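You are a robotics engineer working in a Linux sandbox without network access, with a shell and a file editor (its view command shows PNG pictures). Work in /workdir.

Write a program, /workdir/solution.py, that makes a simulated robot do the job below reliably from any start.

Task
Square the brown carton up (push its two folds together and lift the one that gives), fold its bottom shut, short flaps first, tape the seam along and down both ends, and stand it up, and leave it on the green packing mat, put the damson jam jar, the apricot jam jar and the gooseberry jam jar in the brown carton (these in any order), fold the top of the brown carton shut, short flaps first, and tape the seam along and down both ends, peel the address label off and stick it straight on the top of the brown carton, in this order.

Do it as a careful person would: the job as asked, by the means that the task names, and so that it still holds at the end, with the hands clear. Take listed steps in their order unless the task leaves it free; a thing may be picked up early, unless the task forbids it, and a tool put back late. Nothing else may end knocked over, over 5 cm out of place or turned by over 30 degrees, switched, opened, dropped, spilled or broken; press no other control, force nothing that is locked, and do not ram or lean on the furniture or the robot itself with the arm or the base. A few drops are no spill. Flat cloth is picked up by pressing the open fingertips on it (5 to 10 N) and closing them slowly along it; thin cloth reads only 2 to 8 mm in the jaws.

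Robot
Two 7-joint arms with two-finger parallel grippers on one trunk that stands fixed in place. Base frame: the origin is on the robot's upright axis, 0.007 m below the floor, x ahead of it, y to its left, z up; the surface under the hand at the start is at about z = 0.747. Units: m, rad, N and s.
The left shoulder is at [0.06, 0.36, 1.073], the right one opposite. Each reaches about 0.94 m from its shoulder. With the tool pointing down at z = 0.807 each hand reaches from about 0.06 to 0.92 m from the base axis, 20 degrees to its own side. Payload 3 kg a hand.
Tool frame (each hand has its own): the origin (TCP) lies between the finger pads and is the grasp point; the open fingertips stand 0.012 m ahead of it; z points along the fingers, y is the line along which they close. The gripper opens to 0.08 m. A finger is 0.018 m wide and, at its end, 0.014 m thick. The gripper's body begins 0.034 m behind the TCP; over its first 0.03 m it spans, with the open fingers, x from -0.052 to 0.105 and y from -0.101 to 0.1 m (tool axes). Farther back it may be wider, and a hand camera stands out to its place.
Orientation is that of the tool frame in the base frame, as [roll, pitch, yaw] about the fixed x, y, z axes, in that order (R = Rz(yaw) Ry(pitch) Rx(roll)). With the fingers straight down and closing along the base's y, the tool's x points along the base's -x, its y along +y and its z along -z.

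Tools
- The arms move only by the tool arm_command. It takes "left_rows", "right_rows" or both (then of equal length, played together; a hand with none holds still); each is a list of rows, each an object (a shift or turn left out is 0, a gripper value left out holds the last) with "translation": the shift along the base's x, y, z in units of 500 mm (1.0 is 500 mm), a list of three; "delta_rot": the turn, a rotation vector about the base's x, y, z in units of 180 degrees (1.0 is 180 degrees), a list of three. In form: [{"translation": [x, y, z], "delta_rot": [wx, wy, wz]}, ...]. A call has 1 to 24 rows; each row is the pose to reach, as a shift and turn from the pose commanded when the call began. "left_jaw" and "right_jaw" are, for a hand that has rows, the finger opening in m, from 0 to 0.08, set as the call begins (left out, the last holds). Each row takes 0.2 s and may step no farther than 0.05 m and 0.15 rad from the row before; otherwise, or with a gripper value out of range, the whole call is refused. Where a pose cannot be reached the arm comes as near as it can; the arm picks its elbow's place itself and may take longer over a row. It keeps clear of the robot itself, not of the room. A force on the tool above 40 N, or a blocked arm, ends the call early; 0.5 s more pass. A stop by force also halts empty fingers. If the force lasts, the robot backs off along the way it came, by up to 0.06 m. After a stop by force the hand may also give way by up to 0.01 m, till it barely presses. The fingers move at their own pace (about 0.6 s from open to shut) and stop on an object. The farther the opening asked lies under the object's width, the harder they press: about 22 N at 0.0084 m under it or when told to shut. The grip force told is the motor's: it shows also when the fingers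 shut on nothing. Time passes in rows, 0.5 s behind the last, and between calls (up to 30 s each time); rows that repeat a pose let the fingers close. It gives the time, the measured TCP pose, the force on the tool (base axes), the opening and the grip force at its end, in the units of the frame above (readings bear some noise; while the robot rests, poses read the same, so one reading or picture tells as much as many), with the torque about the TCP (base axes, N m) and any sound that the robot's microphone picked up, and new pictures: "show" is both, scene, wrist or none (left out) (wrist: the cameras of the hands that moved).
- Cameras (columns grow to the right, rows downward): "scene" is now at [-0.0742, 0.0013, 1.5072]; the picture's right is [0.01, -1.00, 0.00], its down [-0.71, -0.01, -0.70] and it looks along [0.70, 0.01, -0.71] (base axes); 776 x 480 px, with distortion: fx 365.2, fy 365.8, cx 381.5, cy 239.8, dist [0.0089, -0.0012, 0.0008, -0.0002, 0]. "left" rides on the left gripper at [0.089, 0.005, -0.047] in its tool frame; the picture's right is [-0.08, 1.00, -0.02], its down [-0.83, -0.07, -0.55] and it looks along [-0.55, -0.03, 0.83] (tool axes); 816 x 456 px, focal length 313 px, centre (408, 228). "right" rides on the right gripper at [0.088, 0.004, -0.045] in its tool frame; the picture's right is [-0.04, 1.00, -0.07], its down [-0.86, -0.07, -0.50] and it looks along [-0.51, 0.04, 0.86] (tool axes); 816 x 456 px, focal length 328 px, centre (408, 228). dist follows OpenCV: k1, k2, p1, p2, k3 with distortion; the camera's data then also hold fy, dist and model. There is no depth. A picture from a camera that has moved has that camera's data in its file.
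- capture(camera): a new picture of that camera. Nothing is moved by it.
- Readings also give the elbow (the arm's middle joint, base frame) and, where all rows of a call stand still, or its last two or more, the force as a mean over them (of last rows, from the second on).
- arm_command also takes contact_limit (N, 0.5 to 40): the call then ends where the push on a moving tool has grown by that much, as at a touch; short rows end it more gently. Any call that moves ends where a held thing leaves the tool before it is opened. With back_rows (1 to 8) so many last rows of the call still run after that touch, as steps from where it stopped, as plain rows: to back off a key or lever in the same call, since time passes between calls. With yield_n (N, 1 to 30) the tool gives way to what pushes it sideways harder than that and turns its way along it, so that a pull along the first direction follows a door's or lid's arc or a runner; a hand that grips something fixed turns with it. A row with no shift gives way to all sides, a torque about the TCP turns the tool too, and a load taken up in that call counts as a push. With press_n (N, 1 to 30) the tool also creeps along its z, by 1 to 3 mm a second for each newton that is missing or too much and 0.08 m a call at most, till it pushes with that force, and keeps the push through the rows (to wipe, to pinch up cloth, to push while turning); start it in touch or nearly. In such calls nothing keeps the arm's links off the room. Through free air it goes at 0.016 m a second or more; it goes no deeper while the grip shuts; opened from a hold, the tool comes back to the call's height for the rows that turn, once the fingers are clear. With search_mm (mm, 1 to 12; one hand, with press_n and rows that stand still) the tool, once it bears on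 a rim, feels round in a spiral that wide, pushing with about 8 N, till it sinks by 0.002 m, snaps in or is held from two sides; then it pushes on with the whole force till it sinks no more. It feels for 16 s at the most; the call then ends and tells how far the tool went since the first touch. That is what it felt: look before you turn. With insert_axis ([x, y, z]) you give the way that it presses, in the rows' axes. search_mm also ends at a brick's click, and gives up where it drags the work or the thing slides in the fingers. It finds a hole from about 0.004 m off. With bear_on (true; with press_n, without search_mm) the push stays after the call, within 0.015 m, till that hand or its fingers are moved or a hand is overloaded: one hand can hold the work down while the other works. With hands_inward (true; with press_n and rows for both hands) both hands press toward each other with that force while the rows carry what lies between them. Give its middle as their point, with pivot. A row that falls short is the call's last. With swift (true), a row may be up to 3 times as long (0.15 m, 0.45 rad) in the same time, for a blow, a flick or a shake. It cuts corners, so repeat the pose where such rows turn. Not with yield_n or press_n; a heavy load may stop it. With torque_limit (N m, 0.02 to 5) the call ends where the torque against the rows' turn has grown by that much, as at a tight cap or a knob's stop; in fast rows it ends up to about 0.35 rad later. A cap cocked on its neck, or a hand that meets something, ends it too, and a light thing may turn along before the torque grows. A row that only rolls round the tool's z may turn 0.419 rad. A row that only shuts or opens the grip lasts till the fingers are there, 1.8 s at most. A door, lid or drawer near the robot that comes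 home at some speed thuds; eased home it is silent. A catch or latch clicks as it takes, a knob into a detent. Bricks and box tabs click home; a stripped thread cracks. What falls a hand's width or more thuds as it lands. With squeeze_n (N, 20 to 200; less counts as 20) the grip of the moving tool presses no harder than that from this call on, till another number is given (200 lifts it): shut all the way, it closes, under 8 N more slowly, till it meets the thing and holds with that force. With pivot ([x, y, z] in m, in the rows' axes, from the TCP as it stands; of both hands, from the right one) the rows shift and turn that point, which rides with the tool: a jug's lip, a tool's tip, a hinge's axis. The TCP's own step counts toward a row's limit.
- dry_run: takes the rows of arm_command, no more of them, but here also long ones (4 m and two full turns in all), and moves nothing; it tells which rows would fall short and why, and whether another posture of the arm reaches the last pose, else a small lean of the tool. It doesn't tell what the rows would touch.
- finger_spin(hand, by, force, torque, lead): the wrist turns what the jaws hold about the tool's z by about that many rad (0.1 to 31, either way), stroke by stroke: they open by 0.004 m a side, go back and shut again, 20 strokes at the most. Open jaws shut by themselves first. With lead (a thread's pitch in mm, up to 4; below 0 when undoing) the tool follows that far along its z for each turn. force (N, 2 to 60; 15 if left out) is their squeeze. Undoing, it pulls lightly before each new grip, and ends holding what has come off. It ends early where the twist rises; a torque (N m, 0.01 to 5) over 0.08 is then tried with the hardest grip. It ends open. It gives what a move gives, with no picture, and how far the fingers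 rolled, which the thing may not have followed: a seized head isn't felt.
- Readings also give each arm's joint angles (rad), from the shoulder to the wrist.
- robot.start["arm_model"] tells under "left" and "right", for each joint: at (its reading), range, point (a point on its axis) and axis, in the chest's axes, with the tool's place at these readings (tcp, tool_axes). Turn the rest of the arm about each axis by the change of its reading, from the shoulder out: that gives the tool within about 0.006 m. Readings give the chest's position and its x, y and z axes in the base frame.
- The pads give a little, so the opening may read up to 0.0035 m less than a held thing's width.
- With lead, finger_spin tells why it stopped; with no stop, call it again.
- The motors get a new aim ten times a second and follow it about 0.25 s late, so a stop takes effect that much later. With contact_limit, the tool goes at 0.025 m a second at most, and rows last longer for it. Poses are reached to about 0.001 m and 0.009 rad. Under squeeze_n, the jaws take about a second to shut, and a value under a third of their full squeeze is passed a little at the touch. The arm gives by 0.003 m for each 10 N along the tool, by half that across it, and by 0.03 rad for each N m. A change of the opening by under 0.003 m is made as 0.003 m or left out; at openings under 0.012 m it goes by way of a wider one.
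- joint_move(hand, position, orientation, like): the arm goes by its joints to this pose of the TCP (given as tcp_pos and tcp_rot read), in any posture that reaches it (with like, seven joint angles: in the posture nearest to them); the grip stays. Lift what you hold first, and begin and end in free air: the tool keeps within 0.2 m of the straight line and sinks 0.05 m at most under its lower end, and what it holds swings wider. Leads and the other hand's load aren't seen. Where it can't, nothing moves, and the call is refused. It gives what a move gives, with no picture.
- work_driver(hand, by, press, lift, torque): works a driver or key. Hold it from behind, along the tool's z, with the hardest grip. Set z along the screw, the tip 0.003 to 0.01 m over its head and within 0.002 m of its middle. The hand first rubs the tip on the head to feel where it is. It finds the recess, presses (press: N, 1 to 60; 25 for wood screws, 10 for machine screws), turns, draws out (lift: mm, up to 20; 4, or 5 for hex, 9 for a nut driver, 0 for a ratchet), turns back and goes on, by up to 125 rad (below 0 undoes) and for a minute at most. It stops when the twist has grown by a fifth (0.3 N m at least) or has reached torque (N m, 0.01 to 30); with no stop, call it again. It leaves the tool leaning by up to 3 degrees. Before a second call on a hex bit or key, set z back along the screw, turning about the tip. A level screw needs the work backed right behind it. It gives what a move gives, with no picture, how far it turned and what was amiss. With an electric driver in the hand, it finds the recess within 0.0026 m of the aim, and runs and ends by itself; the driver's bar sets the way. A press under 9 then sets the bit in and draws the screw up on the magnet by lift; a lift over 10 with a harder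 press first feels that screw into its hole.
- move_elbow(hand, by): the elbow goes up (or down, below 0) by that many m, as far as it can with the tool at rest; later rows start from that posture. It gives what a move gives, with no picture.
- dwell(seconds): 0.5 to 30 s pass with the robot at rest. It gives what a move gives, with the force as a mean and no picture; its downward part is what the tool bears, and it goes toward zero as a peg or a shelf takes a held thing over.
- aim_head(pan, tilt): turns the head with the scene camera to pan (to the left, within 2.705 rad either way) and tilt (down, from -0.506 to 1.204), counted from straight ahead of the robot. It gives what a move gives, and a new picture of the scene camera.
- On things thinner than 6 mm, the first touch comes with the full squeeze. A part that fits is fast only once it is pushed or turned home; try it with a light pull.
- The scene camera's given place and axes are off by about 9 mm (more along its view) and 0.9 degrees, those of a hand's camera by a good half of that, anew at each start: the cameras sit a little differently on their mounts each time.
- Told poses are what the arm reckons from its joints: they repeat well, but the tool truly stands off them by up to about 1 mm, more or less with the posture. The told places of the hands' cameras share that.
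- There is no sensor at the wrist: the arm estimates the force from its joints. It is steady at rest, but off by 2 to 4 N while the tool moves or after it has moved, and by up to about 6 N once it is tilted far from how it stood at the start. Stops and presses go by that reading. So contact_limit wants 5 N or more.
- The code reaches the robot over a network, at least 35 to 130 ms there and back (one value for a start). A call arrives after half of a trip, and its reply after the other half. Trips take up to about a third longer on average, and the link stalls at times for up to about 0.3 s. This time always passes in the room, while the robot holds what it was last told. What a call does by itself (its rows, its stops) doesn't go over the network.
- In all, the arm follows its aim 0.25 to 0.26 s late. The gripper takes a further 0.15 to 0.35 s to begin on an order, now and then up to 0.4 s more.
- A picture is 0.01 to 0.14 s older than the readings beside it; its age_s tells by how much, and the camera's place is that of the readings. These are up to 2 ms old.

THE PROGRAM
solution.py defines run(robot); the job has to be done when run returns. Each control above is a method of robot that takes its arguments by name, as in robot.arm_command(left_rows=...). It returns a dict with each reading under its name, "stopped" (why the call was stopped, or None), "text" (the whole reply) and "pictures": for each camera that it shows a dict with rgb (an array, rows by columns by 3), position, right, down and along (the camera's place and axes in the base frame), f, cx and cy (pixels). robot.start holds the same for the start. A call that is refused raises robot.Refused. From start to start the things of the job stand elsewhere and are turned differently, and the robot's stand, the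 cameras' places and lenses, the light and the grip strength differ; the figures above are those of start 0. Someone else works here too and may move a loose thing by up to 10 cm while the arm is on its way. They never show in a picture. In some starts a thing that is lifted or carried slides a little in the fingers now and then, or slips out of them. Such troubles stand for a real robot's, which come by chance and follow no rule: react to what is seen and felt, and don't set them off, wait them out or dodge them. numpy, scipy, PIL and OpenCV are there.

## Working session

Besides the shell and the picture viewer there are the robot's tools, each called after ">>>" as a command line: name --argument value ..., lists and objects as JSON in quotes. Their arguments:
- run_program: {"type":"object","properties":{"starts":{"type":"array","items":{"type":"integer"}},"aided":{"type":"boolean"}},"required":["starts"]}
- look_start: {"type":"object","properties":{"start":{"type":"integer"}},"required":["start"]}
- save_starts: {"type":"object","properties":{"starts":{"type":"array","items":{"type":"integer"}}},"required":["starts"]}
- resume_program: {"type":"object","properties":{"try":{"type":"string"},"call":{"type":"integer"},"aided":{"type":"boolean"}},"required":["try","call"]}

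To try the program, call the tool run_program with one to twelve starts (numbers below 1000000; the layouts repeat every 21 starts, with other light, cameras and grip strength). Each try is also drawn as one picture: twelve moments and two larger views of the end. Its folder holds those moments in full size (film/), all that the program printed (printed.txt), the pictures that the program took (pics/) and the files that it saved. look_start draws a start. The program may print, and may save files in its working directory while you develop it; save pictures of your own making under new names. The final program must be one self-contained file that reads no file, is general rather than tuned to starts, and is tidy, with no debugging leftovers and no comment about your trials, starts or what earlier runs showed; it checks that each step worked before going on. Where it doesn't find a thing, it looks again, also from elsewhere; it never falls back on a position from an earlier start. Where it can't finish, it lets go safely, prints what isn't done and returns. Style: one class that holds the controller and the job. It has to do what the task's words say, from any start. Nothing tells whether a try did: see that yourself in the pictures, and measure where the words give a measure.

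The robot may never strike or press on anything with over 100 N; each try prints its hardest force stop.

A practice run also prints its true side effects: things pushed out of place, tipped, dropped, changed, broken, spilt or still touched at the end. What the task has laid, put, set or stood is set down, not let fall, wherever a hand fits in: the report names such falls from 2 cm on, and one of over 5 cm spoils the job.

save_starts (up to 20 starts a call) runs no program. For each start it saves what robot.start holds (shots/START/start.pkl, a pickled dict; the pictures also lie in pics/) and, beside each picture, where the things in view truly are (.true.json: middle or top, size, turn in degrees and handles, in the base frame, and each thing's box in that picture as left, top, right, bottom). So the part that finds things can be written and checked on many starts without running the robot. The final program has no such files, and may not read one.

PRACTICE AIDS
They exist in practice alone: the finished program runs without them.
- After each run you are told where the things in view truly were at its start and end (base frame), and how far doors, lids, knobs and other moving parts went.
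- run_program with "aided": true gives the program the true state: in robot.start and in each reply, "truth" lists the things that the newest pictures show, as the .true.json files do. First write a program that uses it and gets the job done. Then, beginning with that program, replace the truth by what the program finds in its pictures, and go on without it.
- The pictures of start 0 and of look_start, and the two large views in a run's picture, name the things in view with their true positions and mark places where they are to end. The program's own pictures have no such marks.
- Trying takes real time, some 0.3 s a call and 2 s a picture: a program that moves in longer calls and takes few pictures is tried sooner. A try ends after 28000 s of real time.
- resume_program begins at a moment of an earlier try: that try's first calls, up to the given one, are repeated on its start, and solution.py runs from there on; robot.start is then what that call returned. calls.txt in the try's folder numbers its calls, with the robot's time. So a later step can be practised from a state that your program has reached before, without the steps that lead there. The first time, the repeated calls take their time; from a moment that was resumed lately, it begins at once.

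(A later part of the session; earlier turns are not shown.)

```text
truly, at the start (base frame, m): brown carton middle [0.746, -0.003, 0.743], turned -95.0 degrees; green packing mat top [0.725, -0.038, 0.741], turned -91.0 degrees; damson jam jar middle [0.557, -0.114, 0.772], turned 89.0 degrees; brown carton inside top [0.704, 0.001, 0.814], turned -95.0 degrees; apricot jam jar middle [0.664, -0.269, 0.772], turned -26.0 degrees; gooseberry jam jar middle [0.908, -0.211, 0.772], turned -105.0 degrees; address label middle [0.698, 0.215, 0.816], turned -95.0 degrees; label feeder middle [0.737, 0.211, 0.778], turned -95.0 degrees; brown carton left bottom flap middle [0.669, 0.034, 0.749], turned to 0.0 degrees (shut 90.0, open 0.0); brown carton front bottom flap middle [0.662, 0.004, 0.743], turned to 0.0 degrees (shut 90.0, open 0.0); brown carton back bottom flap middle [0.651, -0.135, 0.752], turned to 0.0 degrees (shut 90.0, open 0.0); brown carton left wall middle [0.748, 0.027, 0.749], turned to 2.0 degrees (shut 90.0, open 0.0); brown carton back wall middle [0.734, -0.142, 0.752], turned to 178.0 degrees (shut 90.0, open 0.0); brown carton back top flap middle [0.818, -0.149, 0.752], turned to 0.0 degrees (shut 90.0, open 0.0); brown carton left top flap middle [0.828, 0.02, 0.749], turned to 0.0 degrees (shut 90.0, open 0.0); red tape gun middle [0.815, -0.411, 0.77], turned 39.0 degrees
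truly, at the end (base frame, m): brown carton middle [0.746, -0.003, 0.743], turned -95.0 degrees; green packing mat top [0.725, -0.038, 0.741], turned -91.0 degrees; damson jam jar middle [0.557, -0.114, 0.772], turned 89.0 degrees; brown carton inside top [0.704, 0.001, 0.814], turned -95.0 degrees; apricot jam jar middle [0.664, -0.269, 0.772], turned -26.0 degrees; gooseberry jam jar middle [0.908, -0.211, 0.772], turned -105.0 degrees; address label middle [0.698, 0.215, 0.816], turned -95.0 degrees; label feeder middle [0.737, 0.211, 0.778], turned -95.0 degrees; brown carton right bottom flap middle [0.652, -0.166, 0.745], turned to -0.0 degrees (shut 90.0, open 0.0); brown carton back bottom flap middle [0.651, -0.135, 0.752], turned to 0.0 degrees (shut 90.0, open 0.0); brown carton back wall middle [0.734, -0.142, 0.752], turned to 178.0 degrees (shut 90.0, open 0.0); brown carton back top flap middle [0.818, -0.149, 0.752], turned to 0.0 degrees (shut 90.0, open 0.0); brown carton left bottom flap middle [0.669, 0.034, 0.749], turned to 0.0 degrees (shut 90.0, open 0.0); red tape gun middle [0.815, -0.411, 0.77], turned 39.0 degrees; brown carton left wall middle [0.748, 0.027, 0.749], turned to 2.0 degrees (shut 90.0, open 0.0); brown carton front bottom flap middle [0.662, 0.004, 0.743], turned to 0.0 degrees (shut 90.0, open 0.0)
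truly, parts that move: brown carton left bottom flap turns from 90 (shut) to 0 (open) degrees: 0 at the start, 0 to 0 on the way, 0 at the end; brown carton front bottom flap turns from 90 (shut) to 0 (open) degrees: 0 at the start, 0 to 0 on the way, 0 at the end; brown carton back bottom flap turns from 90 (shut) to 0 (open) degrees: 0 at the start, 0 to 0 on the way, 0 at the end; brown carton left wall turns from 90 (shut) to 0 (open) degrees: 2 at the start, 2 to 2 on the way, 2 at the end; brown carton back wall turns from 90 (shut) to 0 (open) degrees: 178 at the start, 178 to 178 on the way, 178 at the end; brown carton back top flap turns from 90 (shut) to 0 (open) degrees: 0 at the start, 0 to 0 on the way, 0 at the end; brown carton left top flap turns from 90 (shut) to 0 (open) degrees: 0 at the start, 0 to 0 on the way, 0 at the end; brown carton right top flap turns from 90 (shut) to 0 (open) degrees: -0 at the start, -0 to -0 on the way, -0 at the end

start 49: the program ran to its end; ended at 15 s after 6 calls; force stops 0; side effects: none; picture: runs/047_start49/film.png
truly, at the start (base frame, m): brown carton middle [0.674, 0.083, 0.748], turned -81.0 degrees; green packing mat top [0.766, 0.024, 0.746], turned -91.0 degrees; damson jam jar middle [0.598, -0.223, 0.777], turned -85.0 degrees; brown carton inside top [0.632, 0.077, 0.82], turned -81.0 degrees; apricot jam jar middle [0.692, -0.227, 0.777], turned -139.0 degrees; gooseberry jam jar middle [0.855, -0.209, 0.777], turned 2.0 degrees; address label middle [0.81, 0.343, 0.821], turned -81.0 degrees; brown carton left wall middle [0.669, 0.113, 0.754], turned to 2.0 degrees (shut 90.0, open 0.0); label feeder middle [0.849, 0.349, 0.784], turned -81.0 degrees; brown carton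 left bottom flap middle [0.59, 0.101, 0.754], turned to 0.0 degrees (shut 90.0, open 0.0); brown carton left top flap middle [0.748, 0.125, 0.754], turned to 0.0 degrees (shut 90.0, open 0.0); brown carton back bottom flap middle [0.612, -0.068, 0.757], turned to 0.0 degrees (shut 90.0, open 0.0); brown carton front bottom flap middle [0.591, 0.07, 0.748], turned to 0.0 degrees (shut 90.0, open 0.0); brown carton front top flap middle [0.757, 0.096, 0.748], turned to 0.0 degrees (shut 90.0, open 0.0); brown carton back wall middle [0.695, -0.055, 0.757], turned to 178.0 degrees (shut 90.0, open 0.0); brown carton back top flap middle [0.778, -0.043, 0.757], turned to 0.0 degrees (shut 90.0, open 0.0)
truly, at the end (base frame, m): brown carton middle [0.674, 0.083, 0.748], turned -81.0 degrees; green packing mat top [0.766, 0.024, 0.746], turned -91.0 degrees; damson jam jar middle [0.598, -0.223, 0.777], turned -85.0 degrees; brown carton inside top [0.632, 0.077, 0.82], turned -81.0 degrees; apricot jam jar middle [0.692, -0.227, 0.777], turned -139.0 degrees; gooseberry jam jar middle [0.855, -0.209, 0.777], turned 2.0 degrees; address label middle [0.81, 0.343, 0.821], turned -81.0 degrees; brown carton left wall middle [0.669, 0.113, 0.754], turned to 2.0 degrees (shut 90.0, open 0.0); brown carton left bottom flap middle [0.59, 0.101, 0.754], turned to 0.0 degrees (shut 90.0, open 0.0); brown carton right bottom flap middle [0.62, -0.097, 0.75], turned to -0.0 degrees (shut 90.0, open 0.0); brown carton left top flap middle [0.748, 0.125, 0.754], turned to 0.0 degrees (shut 90.0, open 0.0); brown carton back bottom flap middle [0.612, -0.068, 0.757], turned to 0.0 degrees (shut 90.0, open 0.0); brown carton right wall middle [0.699, -0.085, 0.75], turned to 2.0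 degrees (shut 90.0, open 0.0); brown carton back wall middle [0.695, -0.055, 0.757], turned to 178.0 degrees (shut 90.0, open 0.0); brown carton front bottom flap middle [0.591, 0.07, 0.748], turned to 0.0 degrees (shut 90.0, open 0.0); brown carton front top flap middle [0.757, 0.096, 0.748], turned to 0.0 degrees (shut 90.0, open 0.0)
truly, parts that move: brown carton left wall turns from 90 (shut) to 0 (open) degrees: 2 at the start, 2 to 2 on the way, 2 at the end; brown carton left bottom flap turns from 90 (shut) to 0 (open) degrees: 0 at the start, 0 to 0 on the way, 0 at the end; brown carton left top flap turns from 90 (shut) to 0 (open) degrees: 0 at the start, 0 to 0 on the way, 0 at the end; brown carton back bottom flap turns from 90 (shut) to 0 (open) degrees: 0 at the start, 0 to 0 on the way, 0 at the end; brown carton front bottom flap turns from 90 (shut) to 0 (open) degrees: 0 at the start, 0 to 0 on the way, 0 at the end; brown carton front top flap turns from 90 (shut) to 0 (open) degrees: 0 at the start, 0 to 0 on the way, 0 at the end; brown carton back wall turns from 90 (shut) to 0 (open) degrees: 178 at the start, 178 to 178 on the way, 178 at the end; brown carton back top flap turns from 90 (shut) to 0 (open) degrees: 0 at the start, 0 to 0 on the way, 0 at the end

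start 50: the program ran to its end; ended at 14 s after 6 calls; force stops 0; side effects: none; picture: runs/047_start50/film.png
truly, at the start (base frame, m): green packing mat top [0.702, -0.071, 0.73], turned -95.0 degrees; damson jam jar middle [0.834, -0.316, 0.762], turned 130.0 degrees; brown carton inside top [0.665, 0.051, 0.804], turned -114.0 degrees; apricot jam jar middle [0.629, -0.288, 0.762], turned 12.0 degrees; gooseberry jam jar middle [0.745, -0.276, 0.762], turned -61.0 degrees; address label middle [0.75, 0.24, 0.805], turned -65.0 degrees; brown carton left bottom flap middle [0.643, 0.093, 0.738], turned to 0.0 degrees (shut 90.0, open 0.0); brown carton front bottom flap middle [0.627, 0.067, 0.732], turned to 0.0 degrees (shut 90.0, open 0.0); brown carton left wall middle [0.716, 0.061, 0.738], turned to 2.0 degrees (shut 90.0, open 0.0); label feeder middle [0.786, 0.256, 0.768], turned -65.0 degrees; brown carton back bottom flap middle [0.571, -0.061, 0.741], turned to 0.0 degrees (shut 90.0, open 0.0); brown carton right bottom flap middle [0.562, -0.09, 0.734], turned to -0.0 degrees (shut 90.0, open 0.0); brown carton left top flap middle [0.789, 0.029, 0.738], turned to 0.0 degrees (shut 90.0, open 0.0); brown carton back wall middle [0.647, -0.094, 0.741], turned to 178.0 degrees (shut 90.0, open 0.0); brown carton front top flap middle [0.781, 0.0, 0.732], turned to 0.0 degrees (shut 90.0, open 0.0)
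truly, at the end (base frame, m): brown carton middle [0.704, 0.034, 0.732], turned -114.0 degrees; green packing mat top [0.702, -0.071, 0.73], turned -95.0 degrees; damson jam jar middle [0.834, -0.316, 0.762], turned 130.0 degrees; brown carton inside top [0.665, 0.051, 0.804], turned -114.0 degrees; apricot jam jar middle [0.629, -0.288, 0.762], turned 12.0 degrees; gooseberry jam jar middle [0.745, -0.276, 0.762], turned -61.0 degrees; address label middle [0.75, 0.24, 0.805], turned -65.0 degrees; label feeder middle [0.786, 0.256, 0.768], turned -65.0 degrees; brown carton right top flap middle [0.708, -0.154, 0.734], turned to -0.0 degrees (shut 90.0, open 0.0); brown carton right wall middle [0.635, -0.122, 0.734], turned to 2.0 degrees (shut 90.0, open 0.0); brown carton back top flap middle [0.724, -0.128, 0.741], turned to 0.0 degrees (shut 90.0, open 0.0); brown carton back wall middle [0.647, -0.094, 0.741], turned to 178.0 degrees (shut 90.0, open 0.0); brown carton left bottom flap middle [0.643, 0.093, 0.738], turned to 0.0 degrees (shut 90.0, open 0.0); brown carton right bottom flap middle [0.562, -0.09, 0.734], turned to -0.0 degrees (shut 90.0, open 0.0); brown carton front bottom flap middle [0.627, 0.067, 0.732], turned to 0.0 degrees (shut 90.0, open 0.0); brown carton back bottom flap middle [0.571, -0.061, 0.741], turned to 0.0 degrees (shut 90.0, open 0.0)
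truly, parts that move: brown carton left bottom flap turns from 90 (shut) to 0 (open) degrees: 0 at the start, 0 to 0 on the way, 0 at the end; brown carton front bottom flap turns from 90 (shut) to 0 (open) degrees: 0 at the start, 0 to 0 on the way, 0 at the end; brown carton left wall turns from 90 (shut) to 0 (open) degrees: 2 at the start, 2 to 2 on the way, 2 at the end; brown carton back bottom flap turns from 90 (shut) to 0 (open) degrees: 0 at the start, 0 to 0 on the way, 0 at the end; brown carton right bottom flap turns from 90 (shut) to 0 (open) degrees: -0 at the start, -0 to -0 on the way, -0 at the end; brown carton left top flap turns from 90 (shut) to 0 (open) degrees: 0 at the start, 0 to 0 on the way, 0 at the end; brown carton back wall turns from 90 (shut) to 0 (open) degrees: 178 at the start, 178 to 178 on the way, 178 at the end; brown carton front top flap turns from 90 (shut) to 0 (open) degrees: 0 at the start, 0 to 0 on the way, 0 at the end

start 51: the program ran to its end; ended at 14 s after 6 calls; force stops 0; side effects: none; picture: runs/047_start51/film.png
truly, at the start (base frame, m): brown carton middle [0.683, -0.007, 0.74], turned -84.0 degrees; green packing mat top [0.713, -0.11, 0.738], turned -94.0 degrees; damson jam jar middle [0.548, -0.326, 0.77], turned -116.0 degrees; brown carton inside top [0.641, -0.012, 0.812], turned -84.0 degrees; apricot jam jar middle [0.641, -0.34, 0.77], turned -97.0 degrees; gooseberry jam jar middle [0.726, -0.354, 0.77], turned 58.0 degrees; address label middle [0.719, 0.229, 0.814], turned -131.0 degrees; label feeder middle [0.748, 0.203, 0.776], turned -131.0 degrees; brown carton left wall middle [0.68, 0.023, 0.747], turned to 2.0 degrees (shut 90.0, open 0.0); brown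 carton left bottom flap middle [0.6, 0.014, 0.747], turned to 0.0 degrees (shut 90.0, open 0.0); brown carton front bottom flap middle [0.6, -0.016, 0.74], turned to 0.0 degrees (shut 90.0, open 0.0); brown carton left top flap middle [0.759, 0.031, 0.747], turned to 0.0 degrees (shut 90.0, open 0.0); brown carton front top flap middle [0.766, 0.002, 0.74], turned to 0.0 degrees (shut 90.0, open 0.0); brown carton right bottom flap middle [0.621, -0.185, 0.743], turned to -0.0 degrees (shut 90.0, open 0.0); brown carton back bottom flap middle [0.614, -0.155, 0.749], turned to 0.0 degrees (shut 90.0, open 0.0); red tape gun middle [0.715, -0.502, 0.767], turned 58.0 degrees
truly, at the end (base frame, m): brown carton middle [0.683, -0.007, 0.74], turned -84.0 degrees; green packing mat top [0.713, -0.11, 0.738], turned -94.0 degrees; damson jam jar middle [0.548, -0.326, 0.77], turned -116.0 degrees; brown carton inside top [0.641, -0.012, 0.812], turned -84.0 degrees; apricot jam jar middle [0.641, -0.34, 0.77], turned -97.0 degrees; gooseberry jam jar middle [0.726, -0.354, 0.77], turned 58.0 degrees; address label middle [0.719, 0.229, 0.814], turned -131.0 degrees; label feeder middle [0.748, 0.203, 0.776], turned -131.0 degrees; brown carton right bottom flap middle [0.621, -0.185, 0.743], turned to -0.0 degrees (shut 90.0, open 0.0); brown carton back bottom flap middle [0.614, -0.155, 0.749], turned to 0.0 degrees (shut 90.0, open 0.0); brown carton right wall middle [0.701, -0.176, 0.743], turned to 2.0 degrees (shut 90.0, open 0.0); brown carton back wall middle [0.698, -0.146, 0.749], turned to 178.0 degrees (shut 90.0, open 0.0); brown carton right top flap middle [0.78, -0.168, 0.743], turned to -0.0 degrees (shut 90.0, open 0.0); brown carton back top flap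 middle [0.781, -0.137, 0.749], turned to 0.0 degrees (shut 90.0, open 0.0); brown carton left wall middle [0.68, 0.023, 0.747], turned to 2.0 degrees (shut 90.0, open 0.0); red tape gun middle [0.715, -0.502, 0.767], turned 58.0 degrees
truly, parts that move: brown carton left wall turns from 90 (shut) to 0 (open) degrees: 2 at the start, 2 to 2 on the way, 2 at the end; brown carton left bottom flap turns from 90 (shut) to 0 (open) degrees: 0 at the start, 0 to 0 on the way, 0 at the end; brown carton front bottom flap turns from 90 (shut) to 0 (open) degrees: 0 at the start, 0 to 0 on the way, 0 at the end; brown carton left top flap turns from 90 (shut) to 0 (open) degrees: 0 at the start, 0 to 0 on the way, 0 at the end; brown carton front top flap turns from 90 (shut) to 0 (open) degrees: 0 at the start, 0 to 0 on the way, 0 at the end; brown carton right bottom flap turns from 90 (shut) to 0 (open) degrees: -0 at the start, -0 to -0 on the way, -0 at the end; brown carton back bottom flap turns from 90 (shut) to 0 (open) degrees: 0 at the start, 0 to 0 on the way, 0 at the end; brown carton back wall turns from 90 (shut) to 0 (open) degrees: 178 at the start, 178 to 178 on the way, 178 at the end

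start 52: the program ran to its end; ended at 15 s after 6 calls; force stops 0; side effects: none; picture: runs/047_start52/film.png
truly, at the start (base frame, m): brown carton middle [0.697, -0.089, 0.743], turned -69.0 degrees; green packing mat top [0.73, -0.181, 0.741], turned -96.0 degrees; damson jam jar middle [0.578, -0.388, 0.774], turned -114.0 degrees; brown carton inside top [0.658, -0.104, 0.814], turned -69.0 degrees; apricot jam jar middle [0.553, -0.308, 0.774], turned 146.0 degrees; gooseberry jam jar middle [0.783, -0.448, 0.774], turned 98.0 degrees; address label middle [0.755, 0.119, 0.816], turned -104.0 degrees; brown carton left bottom flap middle [0.611, -0.09, 0.749], turned to 0.0 degrees (shut 90.0, open 0.0); brown carton front bottom flap middle [0.619, -0.119, 0.743], turned to 0.0 degrees (shut 90.0, open 0.0); brown carton back bottom flap middle [0.669, -0.25, 0.752], turned to 0.0 degrees (shut 90.0, open 0.0); brown carton right bottom flap middle [0.683, -0.277, 0.745], turned to -0.0 degrees (shut 90.0, open 0.0); brown carton left wall middle [0.686, -0.061, 0.749], turned to 2.0 degrees (shut 90.0, open 0.0); red tape gun middle [0.723, -0.586, 0.77], turned 36.0 degrees; brown carton left top flap middle [0.761, -0.032, 0.749], turned to 0.0 degrees (shut 90.0, open 0.0); brown carton back wall middle [0.747, -0.22, 0.752], turned to 178.0 degrees (shut 90.0, open 0.0); label feeder middle [0.793, 0.109, 0.778], turned -104.0 degrees
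truly, at the end (base frame, m): brown carton middle [0.697, -0.089, 0.743], turned -69.0 degrees; green packing mat top [0.73, -0.181, 0.741], turned -96.0 degrees; damson jam jar middle [0.578, -0.388, 0.774], turned -114.0 degrees; brown carton inside top [0.658, -0.104, 0.814], turned -69.0 degrees; apricot jam jar middle [0.553, -0.308, 0.774], turned 146.0 degrees; gooseberry jam jar middle [0.783, -0.448, 0.774], turned 98.0 degrees; address label middle [0.755, 0.119, 0.816], turned -104.0 degrees; brown carton back bottom flap middle [0.669, -0.25, 0.752], turned to 0.0 degrees (shut 90.0, open 0.0); brown carton back wall middle [0.747, -0.22, 0.752], turned to 178.0 degrees (shut 90.0, open 0.0); brown carton front bottom flap middle [0.619, -0.119, 0.743], turned to 0.0 degrees (shut 90.0, open 0.0); label feeder middle [0.793, 0.109, 0.778], turned -104.0 degrees; brown carton left bottom flap middle [0.611, -0.09, 0.749], turned to 0.0 degrees (shut 90.0, open 0.0); brown carton left wall middle [0.686, -0.061, 0.749], turned to 2.0 degrees (shut 90.0, open 0.0); brown carton back top flap middle [0.825, -0.19, 0.752], turned to 0.0 degrees (shut 90.0, open 0.0); brown carton front top flap middle [0.775, -0.059, 0.743], turned to 0.0 degrees (shut 90.0, open 0.0); brown carton left top flap middle [0.761, -0.032, 0.749], turned to 0.0 degrees (shut 90.0, open 0.0)
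truly, parts that move: brown carton left bottom flap turns from 90 (shut) to 0 (open) degrees: 0 at the start, 0 to 0 on the way, 0 at the end; brown carton front bottom flap turns from 90 (shut) to 0 (open) degrees: 0 at the start, 0 to 0 on the way, 0 at the end; brown carton back bottom flap turns from 90 (shut) to 0 (open) degrees: 0 at the start, 0 to 0 on the way, 0 at the end; brown carton right bottom flap turns from 90 (shut) to 0 (open) degrees: -0 at the start, -0 to -0 on the way, -0 at the end; brown carton left wall turns from 90 (shut) to 0 (open) degrees: 2 at the start, 2 to 2 on the way, 2 at the end; brown carton left top flap turns from 90 (shut) to 0 (open) degrees: 0 at the start, 0 to 0 on the way, 0 at the end; brown carton back wall turns from 90 (shut) to 0 (open) degrees: 178 at the start, 178 to 178 on the way, 178 at the end; brown carton back top flap turns from 90 (shut) to 0 (open) degrees: 0 at the start, 0 to 0 on the way, 0 at the end
```

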